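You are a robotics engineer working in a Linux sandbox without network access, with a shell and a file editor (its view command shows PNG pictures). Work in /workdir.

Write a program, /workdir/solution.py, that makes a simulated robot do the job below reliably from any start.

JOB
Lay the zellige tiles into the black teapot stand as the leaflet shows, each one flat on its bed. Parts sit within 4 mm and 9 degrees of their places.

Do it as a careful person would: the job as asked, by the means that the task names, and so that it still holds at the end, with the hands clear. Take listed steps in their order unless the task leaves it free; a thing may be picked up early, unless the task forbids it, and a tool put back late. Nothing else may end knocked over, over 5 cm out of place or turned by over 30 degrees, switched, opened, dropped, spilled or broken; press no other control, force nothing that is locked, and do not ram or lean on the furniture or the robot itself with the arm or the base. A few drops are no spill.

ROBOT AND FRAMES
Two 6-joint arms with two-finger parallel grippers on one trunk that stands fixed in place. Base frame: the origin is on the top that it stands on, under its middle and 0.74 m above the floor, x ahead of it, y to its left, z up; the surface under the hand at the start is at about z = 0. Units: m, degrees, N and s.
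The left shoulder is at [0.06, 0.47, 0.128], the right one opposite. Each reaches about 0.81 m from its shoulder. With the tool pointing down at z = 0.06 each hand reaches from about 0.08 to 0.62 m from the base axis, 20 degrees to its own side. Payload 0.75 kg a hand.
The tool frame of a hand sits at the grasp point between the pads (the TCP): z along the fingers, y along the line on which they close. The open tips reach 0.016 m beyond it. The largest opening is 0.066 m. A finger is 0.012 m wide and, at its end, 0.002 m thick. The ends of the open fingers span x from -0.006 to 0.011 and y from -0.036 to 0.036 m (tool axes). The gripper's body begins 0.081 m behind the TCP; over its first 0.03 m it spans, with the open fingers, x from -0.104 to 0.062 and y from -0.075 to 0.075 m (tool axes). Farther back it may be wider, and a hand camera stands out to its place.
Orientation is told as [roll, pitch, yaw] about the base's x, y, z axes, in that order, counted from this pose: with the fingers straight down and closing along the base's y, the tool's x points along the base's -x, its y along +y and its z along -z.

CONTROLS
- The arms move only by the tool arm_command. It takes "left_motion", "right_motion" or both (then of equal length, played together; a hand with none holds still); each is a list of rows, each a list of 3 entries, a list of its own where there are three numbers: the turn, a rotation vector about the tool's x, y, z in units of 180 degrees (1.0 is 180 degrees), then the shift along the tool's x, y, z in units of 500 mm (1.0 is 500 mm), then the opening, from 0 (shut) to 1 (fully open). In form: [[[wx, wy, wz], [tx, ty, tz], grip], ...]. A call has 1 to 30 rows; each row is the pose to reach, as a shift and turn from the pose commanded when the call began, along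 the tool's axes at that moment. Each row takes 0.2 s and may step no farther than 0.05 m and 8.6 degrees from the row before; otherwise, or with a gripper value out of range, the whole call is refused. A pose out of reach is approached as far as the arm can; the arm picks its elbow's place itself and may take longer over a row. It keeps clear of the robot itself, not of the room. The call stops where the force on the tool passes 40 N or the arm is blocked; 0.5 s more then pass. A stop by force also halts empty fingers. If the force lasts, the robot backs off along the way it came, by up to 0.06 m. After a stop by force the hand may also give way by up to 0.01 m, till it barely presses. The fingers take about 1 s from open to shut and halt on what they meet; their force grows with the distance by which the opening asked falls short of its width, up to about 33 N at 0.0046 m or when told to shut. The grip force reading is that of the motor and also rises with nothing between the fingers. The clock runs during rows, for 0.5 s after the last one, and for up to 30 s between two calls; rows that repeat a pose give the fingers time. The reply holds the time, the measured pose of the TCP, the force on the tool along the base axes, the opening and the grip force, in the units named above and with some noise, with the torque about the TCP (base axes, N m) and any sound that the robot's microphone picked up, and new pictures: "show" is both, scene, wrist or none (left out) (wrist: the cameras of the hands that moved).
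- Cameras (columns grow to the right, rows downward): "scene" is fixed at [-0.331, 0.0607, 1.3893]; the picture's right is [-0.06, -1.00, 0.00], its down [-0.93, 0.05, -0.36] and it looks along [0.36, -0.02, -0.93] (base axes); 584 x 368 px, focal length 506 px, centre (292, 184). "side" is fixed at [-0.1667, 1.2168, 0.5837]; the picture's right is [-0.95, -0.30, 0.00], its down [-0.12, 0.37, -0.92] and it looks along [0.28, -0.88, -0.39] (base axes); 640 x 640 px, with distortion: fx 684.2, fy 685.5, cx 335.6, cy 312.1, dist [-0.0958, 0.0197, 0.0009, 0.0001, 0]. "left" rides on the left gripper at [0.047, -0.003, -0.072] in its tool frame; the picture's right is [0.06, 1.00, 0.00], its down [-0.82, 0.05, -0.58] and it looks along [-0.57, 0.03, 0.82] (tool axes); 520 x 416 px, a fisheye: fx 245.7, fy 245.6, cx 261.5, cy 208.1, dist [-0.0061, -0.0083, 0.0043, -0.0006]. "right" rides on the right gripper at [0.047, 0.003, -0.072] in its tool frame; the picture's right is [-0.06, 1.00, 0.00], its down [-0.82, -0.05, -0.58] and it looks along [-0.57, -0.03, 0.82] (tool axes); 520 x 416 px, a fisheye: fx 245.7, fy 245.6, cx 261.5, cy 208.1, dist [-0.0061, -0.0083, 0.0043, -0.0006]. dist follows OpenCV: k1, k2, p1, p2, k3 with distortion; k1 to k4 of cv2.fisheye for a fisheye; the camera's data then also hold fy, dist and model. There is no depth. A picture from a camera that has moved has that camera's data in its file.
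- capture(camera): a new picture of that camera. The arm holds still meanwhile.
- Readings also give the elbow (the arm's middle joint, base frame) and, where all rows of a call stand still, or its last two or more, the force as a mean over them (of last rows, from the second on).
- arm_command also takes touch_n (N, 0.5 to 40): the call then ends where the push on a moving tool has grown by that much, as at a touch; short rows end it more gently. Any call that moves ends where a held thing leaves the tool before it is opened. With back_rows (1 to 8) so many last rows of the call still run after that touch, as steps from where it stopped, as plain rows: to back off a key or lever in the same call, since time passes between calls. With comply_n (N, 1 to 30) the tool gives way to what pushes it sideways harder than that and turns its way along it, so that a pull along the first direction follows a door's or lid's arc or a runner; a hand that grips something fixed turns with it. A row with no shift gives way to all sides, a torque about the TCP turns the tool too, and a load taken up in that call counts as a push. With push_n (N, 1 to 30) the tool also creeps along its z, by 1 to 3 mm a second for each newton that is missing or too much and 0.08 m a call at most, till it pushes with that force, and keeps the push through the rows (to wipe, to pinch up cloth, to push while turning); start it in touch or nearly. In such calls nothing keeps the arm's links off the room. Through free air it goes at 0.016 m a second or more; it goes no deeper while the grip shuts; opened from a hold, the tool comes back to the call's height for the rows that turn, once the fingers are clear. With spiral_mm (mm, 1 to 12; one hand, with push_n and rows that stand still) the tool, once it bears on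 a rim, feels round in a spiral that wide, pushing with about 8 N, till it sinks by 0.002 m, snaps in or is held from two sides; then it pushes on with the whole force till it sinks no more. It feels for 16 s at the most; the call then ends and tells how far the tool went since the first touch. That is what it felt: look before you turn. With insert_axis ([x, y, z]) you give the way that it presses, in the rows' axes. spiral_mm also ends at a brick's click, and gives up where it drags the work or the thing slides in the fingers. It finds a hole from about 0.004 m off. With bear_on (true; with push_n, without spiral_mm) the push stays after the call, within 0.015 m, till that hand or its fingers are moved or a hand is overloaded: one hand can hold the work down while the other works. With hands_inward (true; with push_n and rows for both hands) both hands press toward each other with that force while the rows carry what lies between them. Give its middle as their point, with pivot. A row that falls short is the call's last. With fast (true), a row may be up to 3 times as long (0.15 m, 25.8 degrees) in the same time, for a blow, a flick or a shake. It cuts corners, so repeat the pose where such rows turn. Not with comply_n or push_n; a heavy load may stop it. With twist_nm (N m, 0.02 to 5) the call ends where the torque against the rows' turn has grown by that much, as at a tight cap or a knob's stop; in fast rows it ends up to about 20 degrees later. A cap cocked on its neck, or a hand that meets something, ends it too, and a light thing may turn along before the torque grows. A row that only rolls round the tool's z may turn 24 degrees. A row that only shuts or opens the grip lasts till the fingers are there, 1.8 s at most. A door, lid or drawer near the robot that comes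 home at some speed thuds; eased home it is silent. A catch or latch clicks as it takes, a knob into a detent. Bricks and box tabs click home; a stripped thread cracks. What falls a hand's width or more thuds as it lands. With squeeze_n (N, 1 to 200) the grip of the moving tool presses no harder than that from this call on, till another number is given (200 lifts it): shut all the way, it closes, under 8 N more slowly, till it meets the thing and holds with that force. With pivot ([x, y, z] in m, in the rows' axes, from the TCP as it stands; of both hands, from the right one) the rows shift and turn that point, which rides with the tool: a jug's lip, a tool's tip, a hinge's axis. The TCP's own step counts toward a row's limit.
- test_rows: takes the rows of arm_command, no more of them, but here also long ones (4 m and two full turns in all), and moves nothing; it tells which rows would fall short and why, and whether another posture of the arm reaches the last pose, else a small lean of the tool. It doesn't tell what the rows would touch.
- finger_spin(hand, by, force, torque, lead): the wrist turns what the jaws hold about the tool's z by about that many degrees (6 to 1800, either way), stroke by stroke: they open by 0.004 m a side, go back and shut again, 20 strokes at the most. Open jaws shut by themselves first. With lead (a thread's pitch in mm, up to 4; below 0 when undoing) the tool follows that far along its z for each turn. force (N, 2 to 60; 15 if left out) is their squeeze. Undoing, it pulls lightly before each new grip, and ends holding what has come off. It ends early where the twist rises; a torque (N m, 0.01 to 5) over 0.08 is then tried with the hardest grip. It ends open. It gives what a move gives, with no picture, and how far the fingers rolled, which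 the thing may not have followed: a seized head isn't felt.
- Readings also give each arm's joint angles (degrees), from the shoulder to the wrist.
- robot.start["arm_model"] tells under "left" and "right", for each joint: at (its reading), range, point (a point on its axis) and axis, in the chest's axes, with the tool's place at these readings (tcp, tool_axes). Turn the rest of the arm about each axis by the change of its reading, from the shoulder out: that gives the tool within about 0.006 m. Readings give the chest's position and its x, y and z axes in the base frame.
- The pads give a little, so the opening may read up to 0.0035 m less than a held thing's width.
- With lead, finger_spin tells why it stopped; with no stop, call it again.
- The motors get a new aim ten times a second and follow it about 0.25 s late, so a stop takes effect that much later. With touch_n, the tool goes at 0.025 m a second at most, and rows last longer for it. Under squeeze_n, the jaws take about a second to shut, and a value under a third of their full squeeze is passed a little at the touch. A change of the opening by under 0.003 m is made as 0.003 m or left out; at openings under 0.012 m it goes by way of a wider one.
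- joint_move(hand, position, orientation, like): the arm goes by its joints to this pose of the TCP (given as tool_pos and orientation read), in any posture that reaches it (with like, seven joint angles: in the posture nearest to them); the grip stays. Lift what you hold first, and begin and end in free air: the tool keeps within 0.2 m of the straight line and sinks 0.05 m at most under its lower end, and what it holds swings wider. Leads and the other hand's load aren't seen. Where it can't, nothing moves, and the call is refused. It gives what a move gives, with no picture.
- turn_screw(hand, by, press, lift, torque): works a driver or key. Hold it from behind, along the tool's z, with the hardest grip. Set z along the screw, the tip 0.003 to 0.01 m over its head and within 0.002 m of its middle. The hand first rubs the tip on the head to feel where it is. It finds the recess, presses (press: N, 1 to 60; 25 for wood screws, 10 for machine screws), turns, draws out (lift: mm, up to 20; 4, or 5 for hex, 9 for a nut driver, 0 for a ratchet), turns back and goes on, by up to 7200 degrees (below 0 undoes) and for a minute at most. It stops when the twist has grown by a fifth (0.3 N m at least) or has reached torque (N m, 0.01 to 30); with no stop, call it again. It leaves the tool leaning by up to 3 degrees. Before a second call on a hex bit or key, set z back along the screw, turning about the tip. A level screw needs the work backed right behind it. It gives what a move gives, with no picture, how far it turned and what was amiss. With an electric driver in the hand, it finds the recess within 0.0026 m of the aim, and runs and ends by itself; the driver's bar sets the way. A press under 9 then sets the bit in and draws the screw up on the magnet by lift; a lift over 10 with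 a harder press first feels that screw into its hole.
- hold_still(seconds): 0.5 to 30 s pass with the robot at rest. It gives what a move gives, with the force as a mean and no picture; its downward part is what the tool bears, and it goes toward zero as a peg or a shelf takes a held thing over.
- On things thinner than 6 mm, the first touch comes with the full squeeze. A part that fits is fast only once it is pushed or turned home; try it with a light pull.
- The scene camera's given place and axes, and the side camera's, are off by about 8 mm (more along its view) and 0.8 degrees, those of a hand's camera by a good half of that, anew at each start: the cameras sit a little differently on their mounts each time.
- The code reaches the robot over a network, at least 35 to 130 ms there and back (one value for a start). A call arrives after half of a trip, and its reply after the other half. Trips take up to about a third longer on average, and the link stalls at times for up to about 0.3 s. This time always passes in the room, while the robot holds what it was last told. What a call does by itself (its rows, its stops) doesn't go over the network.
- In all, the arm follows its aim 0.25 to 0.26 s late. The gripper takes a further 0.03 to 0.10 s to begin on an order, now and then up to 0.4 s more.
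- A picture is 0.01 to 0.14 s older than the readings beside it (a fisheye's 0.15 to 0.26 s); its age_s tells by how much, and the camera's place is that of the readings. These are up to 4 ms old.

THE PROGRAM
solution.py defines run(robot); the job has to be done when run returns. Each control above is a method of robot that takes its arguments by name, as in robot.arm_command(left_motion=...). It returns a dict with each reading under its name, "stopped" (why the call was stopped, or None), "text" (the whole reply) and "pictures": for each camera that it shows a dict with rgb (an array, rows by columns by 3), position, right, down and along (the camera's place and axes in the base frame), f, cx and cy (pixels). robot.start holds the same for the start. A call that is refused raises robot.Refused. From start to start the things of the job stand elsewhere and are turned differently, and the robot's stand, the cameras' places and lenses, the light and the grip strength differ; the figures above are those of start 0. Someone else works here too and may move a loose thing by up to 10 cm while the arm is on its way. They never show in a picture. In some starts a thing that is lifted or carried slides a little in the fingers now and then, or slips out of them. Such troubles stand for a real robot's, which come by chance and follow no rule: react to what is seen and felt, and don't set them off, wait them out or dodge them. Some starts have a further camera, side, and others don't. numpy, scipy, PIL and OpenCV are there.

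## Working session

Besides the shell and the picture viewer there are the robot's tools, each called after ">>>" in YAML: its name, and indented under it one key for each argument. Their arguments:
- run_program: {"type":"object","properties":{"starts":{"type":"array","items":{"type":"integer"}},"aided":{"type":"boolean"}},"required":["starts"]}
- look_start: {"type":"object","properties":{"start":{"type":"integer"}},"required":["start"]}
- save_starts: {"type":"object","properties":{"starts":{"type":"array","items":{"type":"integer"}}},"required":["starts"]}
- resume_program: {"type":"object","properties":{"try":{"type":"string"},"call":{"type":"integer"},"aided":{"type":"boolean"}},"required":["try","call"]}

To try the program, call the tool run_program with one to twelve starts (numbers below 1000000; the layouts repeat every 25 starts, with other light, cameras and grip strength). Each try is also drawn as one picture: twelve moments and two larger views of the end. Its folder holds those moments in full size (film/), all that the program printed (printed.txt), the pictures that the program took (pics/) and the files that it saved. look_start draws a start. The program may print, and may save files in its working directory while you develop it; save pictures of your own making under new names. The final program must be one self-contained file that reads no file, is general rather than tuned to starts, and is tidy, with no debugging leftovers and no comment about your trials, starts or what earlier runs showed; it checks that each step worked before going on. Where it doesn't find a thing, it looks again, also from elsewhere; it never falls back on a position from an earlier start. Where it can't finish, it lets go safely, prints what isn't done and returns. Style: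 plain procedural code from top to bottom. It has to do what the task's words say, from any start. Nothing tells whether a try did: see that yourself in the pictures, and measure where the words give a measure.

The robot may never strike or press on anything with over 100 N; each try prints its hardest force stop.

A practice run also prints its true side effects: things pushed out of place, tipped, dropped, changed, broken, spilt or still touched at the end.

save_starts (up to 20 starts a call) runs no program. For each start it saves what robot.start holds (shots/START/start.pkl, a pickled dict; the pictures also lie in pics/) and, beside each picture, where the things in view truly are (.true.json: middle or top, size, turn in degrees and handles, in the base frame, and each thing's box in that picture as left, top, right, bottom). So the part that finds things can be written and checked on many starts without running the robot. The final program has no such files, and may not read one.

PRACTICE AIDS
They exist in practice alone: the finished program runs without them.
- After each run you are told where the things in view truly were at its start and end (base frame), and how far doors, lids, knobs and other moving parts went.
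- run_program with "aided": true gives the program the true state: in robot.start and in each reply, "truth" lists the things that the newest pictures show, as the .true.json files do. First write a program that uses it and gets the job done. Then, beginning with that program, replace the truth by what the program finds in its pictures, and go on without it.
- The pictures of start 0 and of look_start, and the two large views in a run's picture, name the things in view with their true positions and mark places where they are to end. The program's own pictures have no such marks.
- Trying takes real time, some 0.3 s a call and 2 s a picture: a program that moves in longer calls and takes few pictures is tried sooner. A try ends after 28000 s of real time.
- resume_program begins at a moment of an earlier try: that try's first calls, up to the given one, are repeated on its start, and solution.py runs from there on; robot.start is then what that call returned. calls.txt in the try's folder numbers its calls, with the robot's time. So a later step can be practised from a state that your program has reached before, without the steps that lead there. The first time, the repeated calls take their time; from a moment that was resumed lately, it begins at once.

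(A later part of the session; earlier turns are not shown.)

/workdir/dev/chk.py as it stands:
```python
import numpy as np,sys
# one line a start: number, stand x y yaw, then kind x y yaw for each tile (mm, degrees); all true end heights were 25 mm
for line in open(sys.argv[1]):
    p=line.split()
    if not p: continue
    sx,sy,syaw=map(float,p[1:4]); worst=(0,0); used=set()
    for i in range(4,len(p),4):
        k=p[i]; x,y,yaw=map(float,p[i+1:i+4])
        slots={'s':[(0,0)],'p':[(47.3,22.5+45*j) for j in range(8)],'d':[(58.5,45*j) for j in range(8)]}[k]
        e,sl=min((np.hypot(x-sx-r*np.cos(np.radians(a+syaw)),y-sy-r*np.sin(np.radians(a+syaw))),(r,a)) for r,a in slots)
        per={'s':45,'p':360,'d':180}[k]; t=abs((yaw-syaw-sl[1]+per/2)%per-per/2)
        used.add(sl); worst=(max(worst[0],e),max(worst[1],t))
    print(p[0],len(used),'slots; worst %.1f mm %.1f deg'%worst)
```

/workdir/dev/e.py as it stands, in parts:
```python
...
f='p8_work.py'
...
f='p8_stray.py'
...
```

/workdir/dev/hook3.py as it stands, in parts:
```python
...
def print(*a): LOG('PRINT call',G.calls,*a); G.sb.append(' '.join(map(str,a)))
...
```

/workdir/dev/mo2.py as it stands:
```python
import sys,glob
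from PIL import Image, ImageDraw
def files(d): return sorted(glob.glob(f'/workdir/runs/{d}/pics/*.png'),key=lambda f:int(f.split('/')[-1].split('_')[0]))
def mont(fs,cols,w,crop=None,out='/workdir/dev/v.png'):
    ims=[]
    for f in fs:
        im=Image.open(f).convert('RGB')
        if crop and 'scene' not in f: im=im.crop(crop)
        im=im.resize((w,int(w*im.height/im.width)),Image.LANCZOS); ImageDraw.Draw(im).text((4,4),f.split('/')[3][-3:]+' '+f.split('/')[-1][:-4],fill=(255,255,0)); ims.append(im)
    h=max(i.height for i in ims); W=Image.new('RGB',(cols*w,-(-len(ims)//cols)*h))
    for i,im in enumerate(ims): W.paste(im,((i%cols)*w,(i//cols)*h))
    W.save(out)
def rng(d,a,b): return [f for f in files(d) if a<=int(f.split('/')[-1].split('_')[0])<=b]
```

```bash
cd /workdir/dev; cp ../solution.py /tmp/final_v3.py; cat > r41.txt <<'E'
325 285 0 -90 s 285 0 180 p 329 18 23 d 243 43 137 d 326 -40 -47 p 304 45 69 d 344 -1 0 d 284 -58 89 d 326 42 -134 p 328 -17 -22 d 228 1 178 p 268 43 113 d 284 59 91 d 242 -43 -134 p 268 -43 -113 p 241 -18 -158
326 290 -36 -86 s 290 -35 93 p 269 7 116 d 334 -76 -40 d 247 4 -42 p 245 -20 161 d 350 -31 4 d 251 -79 -132 d 232 -39 3 p 334 -51 -18 d 287 22 -85 p 311 -77 -64 d 296 -94 94 d 329 9 47 p 306 9 71 p 248 -56 -153
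328 330 22 -159 s 329 23 23 p 365 56 45 d 355 76 67 d 384 44 -158 p 330 71 89 d 307 -32 66 d 383 -1 -23 d 309 77 111 p 328 -24 -91 d 275 47 156 p 297 57 133 d 350 -32 111 d 274 1 -160 p 375 21 -2 p 296 -11 -137
330 257 133 -86 s 255 132 -40 p 235 177 116 d 315 137 -175 d 262 75 94 p 271 178 71 d 253 192 93 d 218 87 -132 d 301 95 -41 p 302 118 -19 d 213 173 -40 p 278 90 -64 d 197 129 -176 d 295 177 -132 p 243 87 -109 p 297 153 27
333 285 -100 -90 s 286 -101 -88 p 268 -59 113 d 227 -99 -179 d 286 -42 92 p 242 -80 157 d 286 -157 -89 d 244 -142 -134 d 327 -143 -44 p 329 -119 -22 d 244 -58 -46 p 303 -144 -69 d 327 -59 44 d 343 -100 179 p 267 -145 -113 p 329 -81 22
335 221 127 112 s 221 127 -68 p 255 94 -46 d 199 180 112 d 276 150 -157 p 268 126 -2 d 167 105 22 d 242 72 -68 d 274 104 -24 p 222 175 90 d 167 151 157 p 187 93 -136 d 199 73 -113 d 245 181 67 p 173 127 -180 p 188 161 134
338 333 -2 -73 s 333 -2 107 p 370 29 40 d 388 16 17 d 281 26 -28 p 285 2 175 d 306 -55 -118 d 384 -31 152 d 361 50 -118 p 338 46 84 d 317 55 108 p 302 35 129 d 277 -20 -162 d 350 -58 -74 p 329 -49 -96 p 296 -33 -140
339 228 -1 -168 s 227 0 -76 p 201 38 125 d 214 57 -77 d 284 11 -167 p 272 -9 -9 d 196 -50 57 d 241 -58 -78 d 179 30 147 p 181 9 169 d 276 -33 -33 p 255 -40 -55 d 259 50 -123 d 170 -12 -168 p 236 45 80 p 266 26 35
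341 272 -129 -84 s 273 -129 4 p 315 -107 28 d 331 -124 -173 d 213 -136 -175 p 227 -117 164 d 309 -83 -131 d 267 -73 96 d 236 -175 -130 p 259 -175 -106 d 227 -92 -37 p 296 -171 -62 d 318 -167 141 d 280 -187 95 p 318 -143 -16 p 250 -87 118
343 268 41 89 s 266 42 137 p 312 58 21 d 269 100 90 d 226 83 -46 p 311 21 -22 d 209 41 180 d 328 41 179 d 310 -1 136 p 250 -2 -114 d 310 82 43 p 286 -2 -68 d 227 -1 -136 d 267 -17 90 p 286 85 67 p 224 23 -157
346 285 50 -90 s 285 50 135 p 328 68 23 d 284 109 89 d 325 8 -43 p 329 33 -22 d 245 9 46 d 227 51 0 d 243 91 135 p 267 7 -112 d 343 51 -179 p 267 95 112 d 285 -10 90 d 327 91 44 p 303 94 68 p 303 5 -68
349 276 -95 -90 s 277 -95 -1 p 294 -139 -68 d 217 -95 0 d 236 -52 -45 p 319 -113 -22 d 276 -153 89 d 318 -55 -135 d 318 -136 -45 p 258 -138 -113 d 276 -36 89 p 259 -52 114 d 235 -138 44 d 334 -96 -180 p 295 -52 67 p 321 -77 23
E
python chk.py r41.txt; python - <<'E'
from mo2 import *
import glob
ds=sorted(d.split('/')[-1] for d in glob.glob('/workdir/runs/041_*'))
mont([files(d)[-1] for d in ds],4,380,crop=(110,0,420,260))
E
```

```text
325 15 slots; worst 2.3 mm 2.0 deg
326 15 slots; worst 2.0 mm 2.0 deg
328 15 slots; worst 2.3 mm 2.0 deg
330 15 slots; worst 2.6 mm 1.0 deg
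333 15 slots; worst 2.9 mm 2.0 deg
335 15 slots; worst 1.3 mm 1.5 deg
338 15 slots; worst 1.7 mm 1.0 deg
339 15 slots; worst 2.6 mm 2.0 deg
341 15 slots; worst 2.4 mm 2.0 deg
343 15 slots; worst 2.2 mm 3.0 deg
346 15 slots; worst 1.5 mm 2.0 deg
349 15 slots; worst 2.1 mm 1.5 deg
```

View /workdir/dev/v.png

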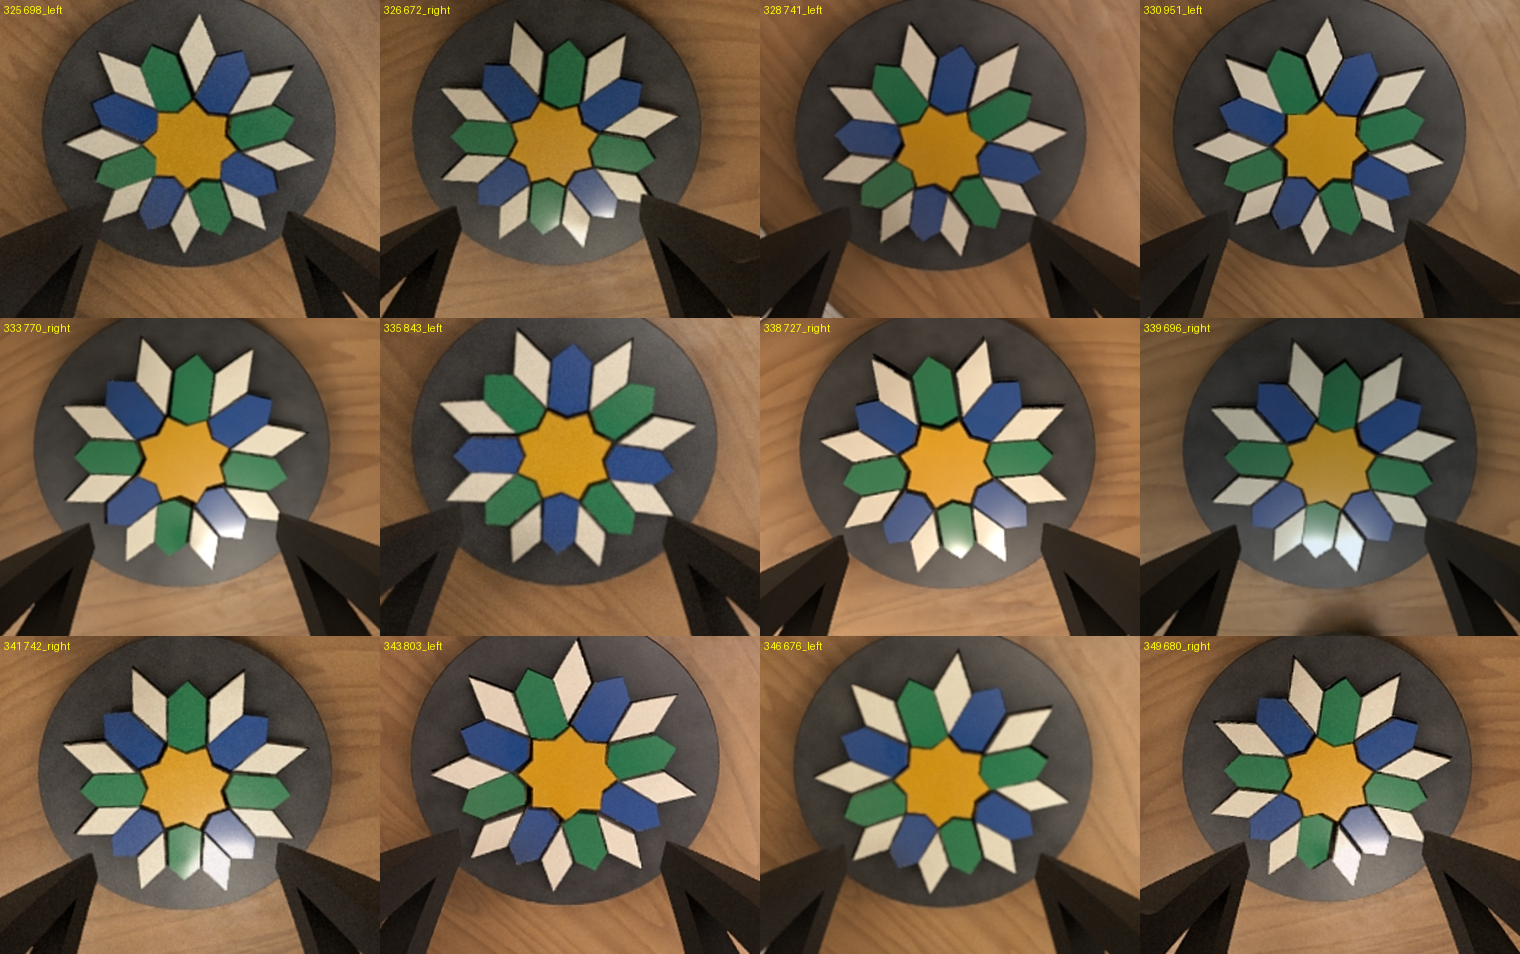

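```bash
cd /workdir/runs; for s in 330 333 341 346; do echo == $s; head -3 041_start$s/calls.txt | cut -c1-200; grep -n -i -E "joint_move|stopped|left the tool" 041_start$s/calls.txt | cut -c1-170 | tail -12; cat 041_start$s/printed.txt; done
```

```text
== 330
1 1.7 s joint_move
2 2.9 s arm_command
3 3.8 s arm_command
1:1 1.7 s joint_move
4:4 5.8 s joint_move
7:7 8.9 s joint_move
8:8 9.7 s joint_move
101:101 176.2 s joint_move
345:345 536.7 s joint_move
531:531 844.3 s joint_move
Setback: the star tile is not where it was.
Setback: the green tile does not seem to be seated.
Setback: the green tile is not where it was.
All tiles are laid and seated.
== 333
1 2.5 s joint_move
2 3.7 s arm_command
3 4.4 s arm_command
1:1 2.5 s joint_move
4:4 5.7 s joint_move
7:7 8.6 s joint_move
8:8 9.4 s joint_move
371:371 542.5 s joint_move
Setback: the right arm has no clear way.
Setback: the right arm did not get there: out of reach.
All tiles are laid and seated.
== 341
1 2.1 s joint_move
2 3.3 s arm_command
3 4.1 s arm_command
1:1 2.1 s joint_move
4:4 5.9 s joint_move
7:7 8.8 s joint_move
8:8 9.6 s joint_move
86:86 136.7 s joint_move
362:362 527.3 s joint_move
Setback: the right arm did not get there: stopped in row 8 (right hand): the held thing left the tool; the commanded pose is now the measured one.
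Setback: the green tile is not where it was.
All tiles are laid and seated.
== 346
1 1.7 s joint_move
2 2.9 s arm_command
3 3.7 s arm_command
1:1 1.7 s joint_move
4:4 5.6 s joint_move
7:7 8.5 s joint_move
8:8 9.3 s joint_move
217:217 330.7 s joint_move
Setback: the blue tile could not be made out.
All tiles are laid and seated.
```

```bash
cd /workdir/dev; python - <<'E'
from mo2 import *
def around(d,lo,hi): return rng(d,lo,hi)
for d,lo,hi in (('041_start330',365,440),('041_start333',395,440),('041_start341',110,160),('041_start346',245,285)):
    print(d,[f.split('/')[-1][:-4] for f in rng(d,lo,hi)])
E
sed -n 1,12p ../runs/041_start341/calls.txt; ls ../runs/041_start341/pics | head -30; cat ../runs/041_start341/pics/$(ls ../runs/041_start341/pics | grep json | sed -n 20p)
```

```text
041_start330 ['373_left', '376_left', '378_left', '384_left', '392_left', '395_left', '398_left', '401_left', '404_left', '407_left', '411_left', '414_left', '417_left', '420_left', '423_left', '426_left', '430_left', '433_left', '436_left', '439_left']
041_start333 ['399_left', '418_right', '423_right', '428_right', '431_right']
041_start341 ['110_right', '113_right', '116_right', '123_right', '130_right', '131_right', '139_right', '143_right', '146_right', '158_right']
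041_start346 ['247_left', '255_left', '258_left', '261_left', '268_left', '271_left', '274_left', '282_left']
1 2.1 s joint_move
2 3.3 s arm_command
3 4.1 s arm_command
4 5.9 s joint_move
5 7.1 s arm_command
6 7.8 s arm_command
7 8.8 s joint_move
8 9.6 s joint_move
9 9.6 s capture
10 10.9 s test_rows
11 15.2 s arm_command
12 16.0 s arm_command
000_left.json
000_left.png
000_right.json
000_right.png
000_scene.json
000_scene.png
000_side.json
000_side.png
003_left.json
003_left.png
007_right.json
007_right.png
010_scene.json
010_scene.png
014_left.json
014_left.png
018_left.json
018_left.png
022_left.json
022_left.png
025_left.json
025_left.png
030_left.json
030_left.png
033_left.json
033_left.png
040_right.json
040_right.png
044_right.json
044_right.png
{"position": [-0.1717, -0.4639, 1.396], "right": [0.6341, -0.7733, 0.0], "down": [-0.7101, -0.5823, -0.3959], "along": [0.3061, 0.251, -0.9183], "f": 505.5, "cx": 292.0, "cy": 184.0, "age_s": 0.047}
```

```bash
cd /workdir/dev; python - <<'E'
from mo2 import *
fs=rng('041_start341',70,116)
print([f.split('/')[-1][:-4] for f in fs])
a=rng('041_start341',78,113)[:6]+rng('041_start330',345,378)[:6]
b=rng('041_start346',212,247)[:6]+rng('041_start333',375,431)[:6]
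mont(a+b,6,300)
E
```

```text
['072_left', '076_left', '082_right', '085_right', '089_right', '092_right', '096_right', '110_right', '113_right', '116_right']
```

View /workdir/dev/v.png

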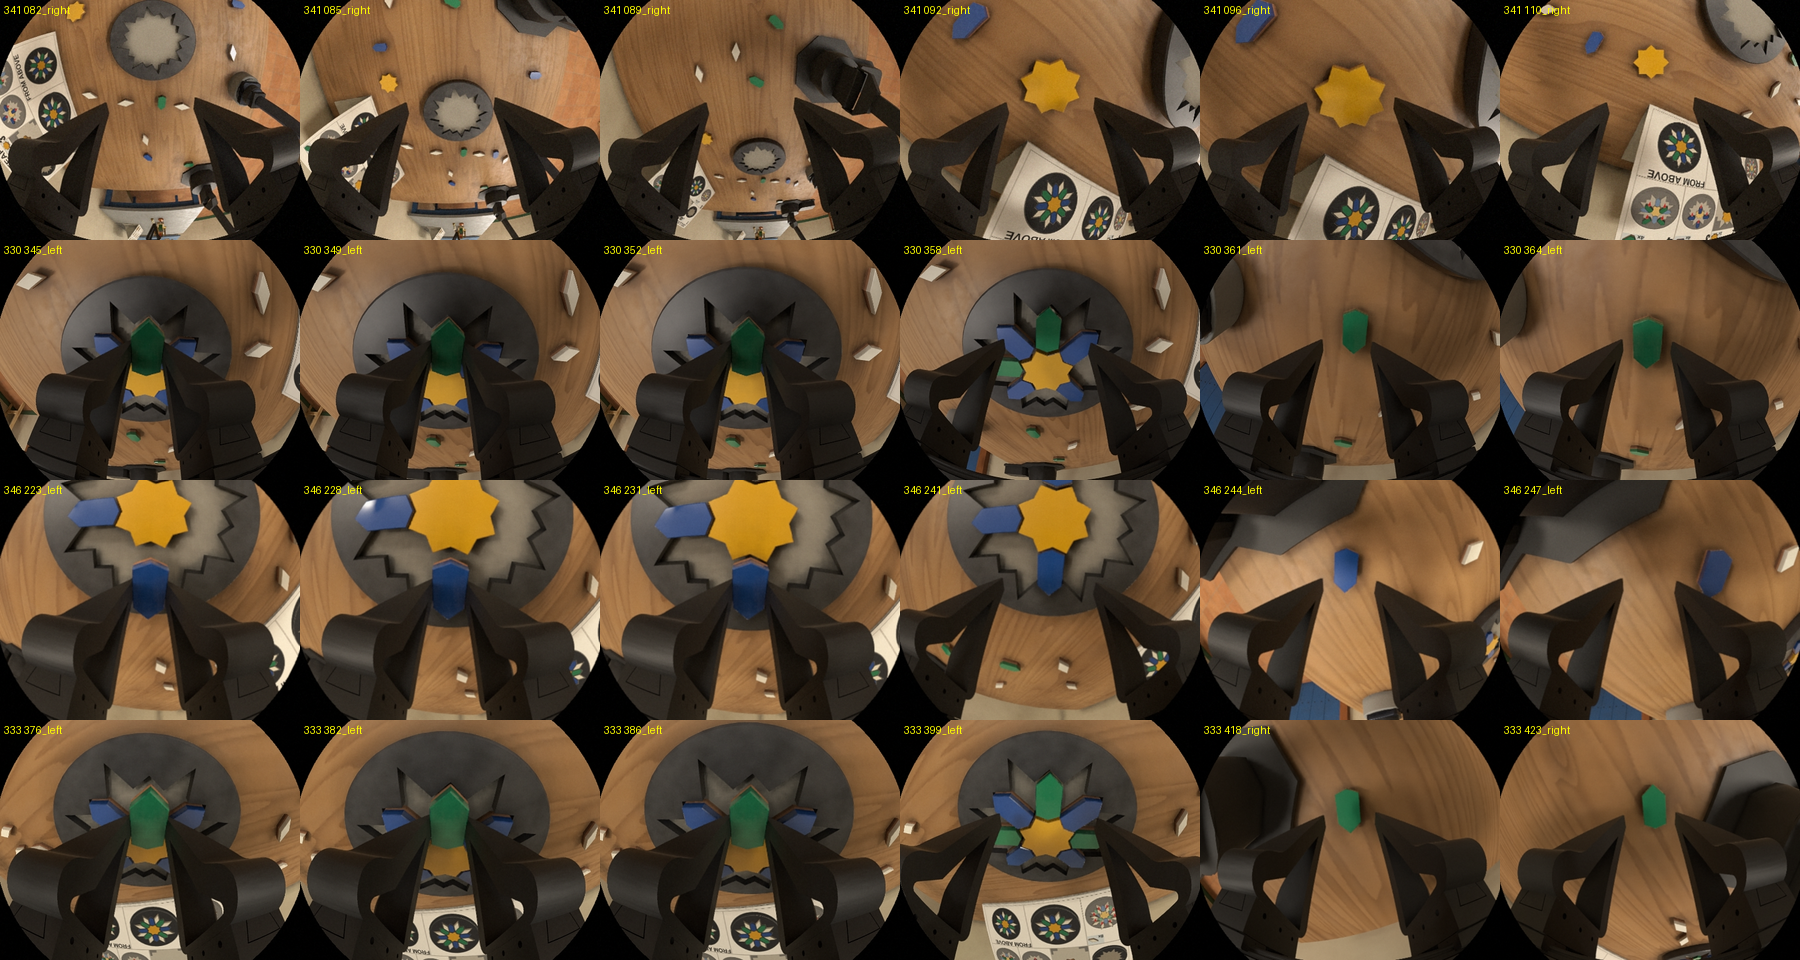

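```bash
cd /workdir/dev; python - <<'E'
from mo2 import *
fs=rng('041_start330',370,520)
print([f.split('/')[-1][:-4] for f in fs])
mont(fs[:24],6,300,crop=(110,0,420,280))
E
```

```text
['373_left', '376_left', '378_left', '384_left', '392_left', '395_left', '398_left', '401_left', '404_left', '407_left', '411_left', '414_left', '417_left', '420_left', '423_left', '426_left', '430_left', '433_left', '436_left', '439_left', '461_left', '464_left', '468_left', '471_left', '474_left', '477_left', '480_left', '483_left', '486_left', '501_left', '504_left', '507_left', '510_left', '514_left', '517_left', '520_left']
```

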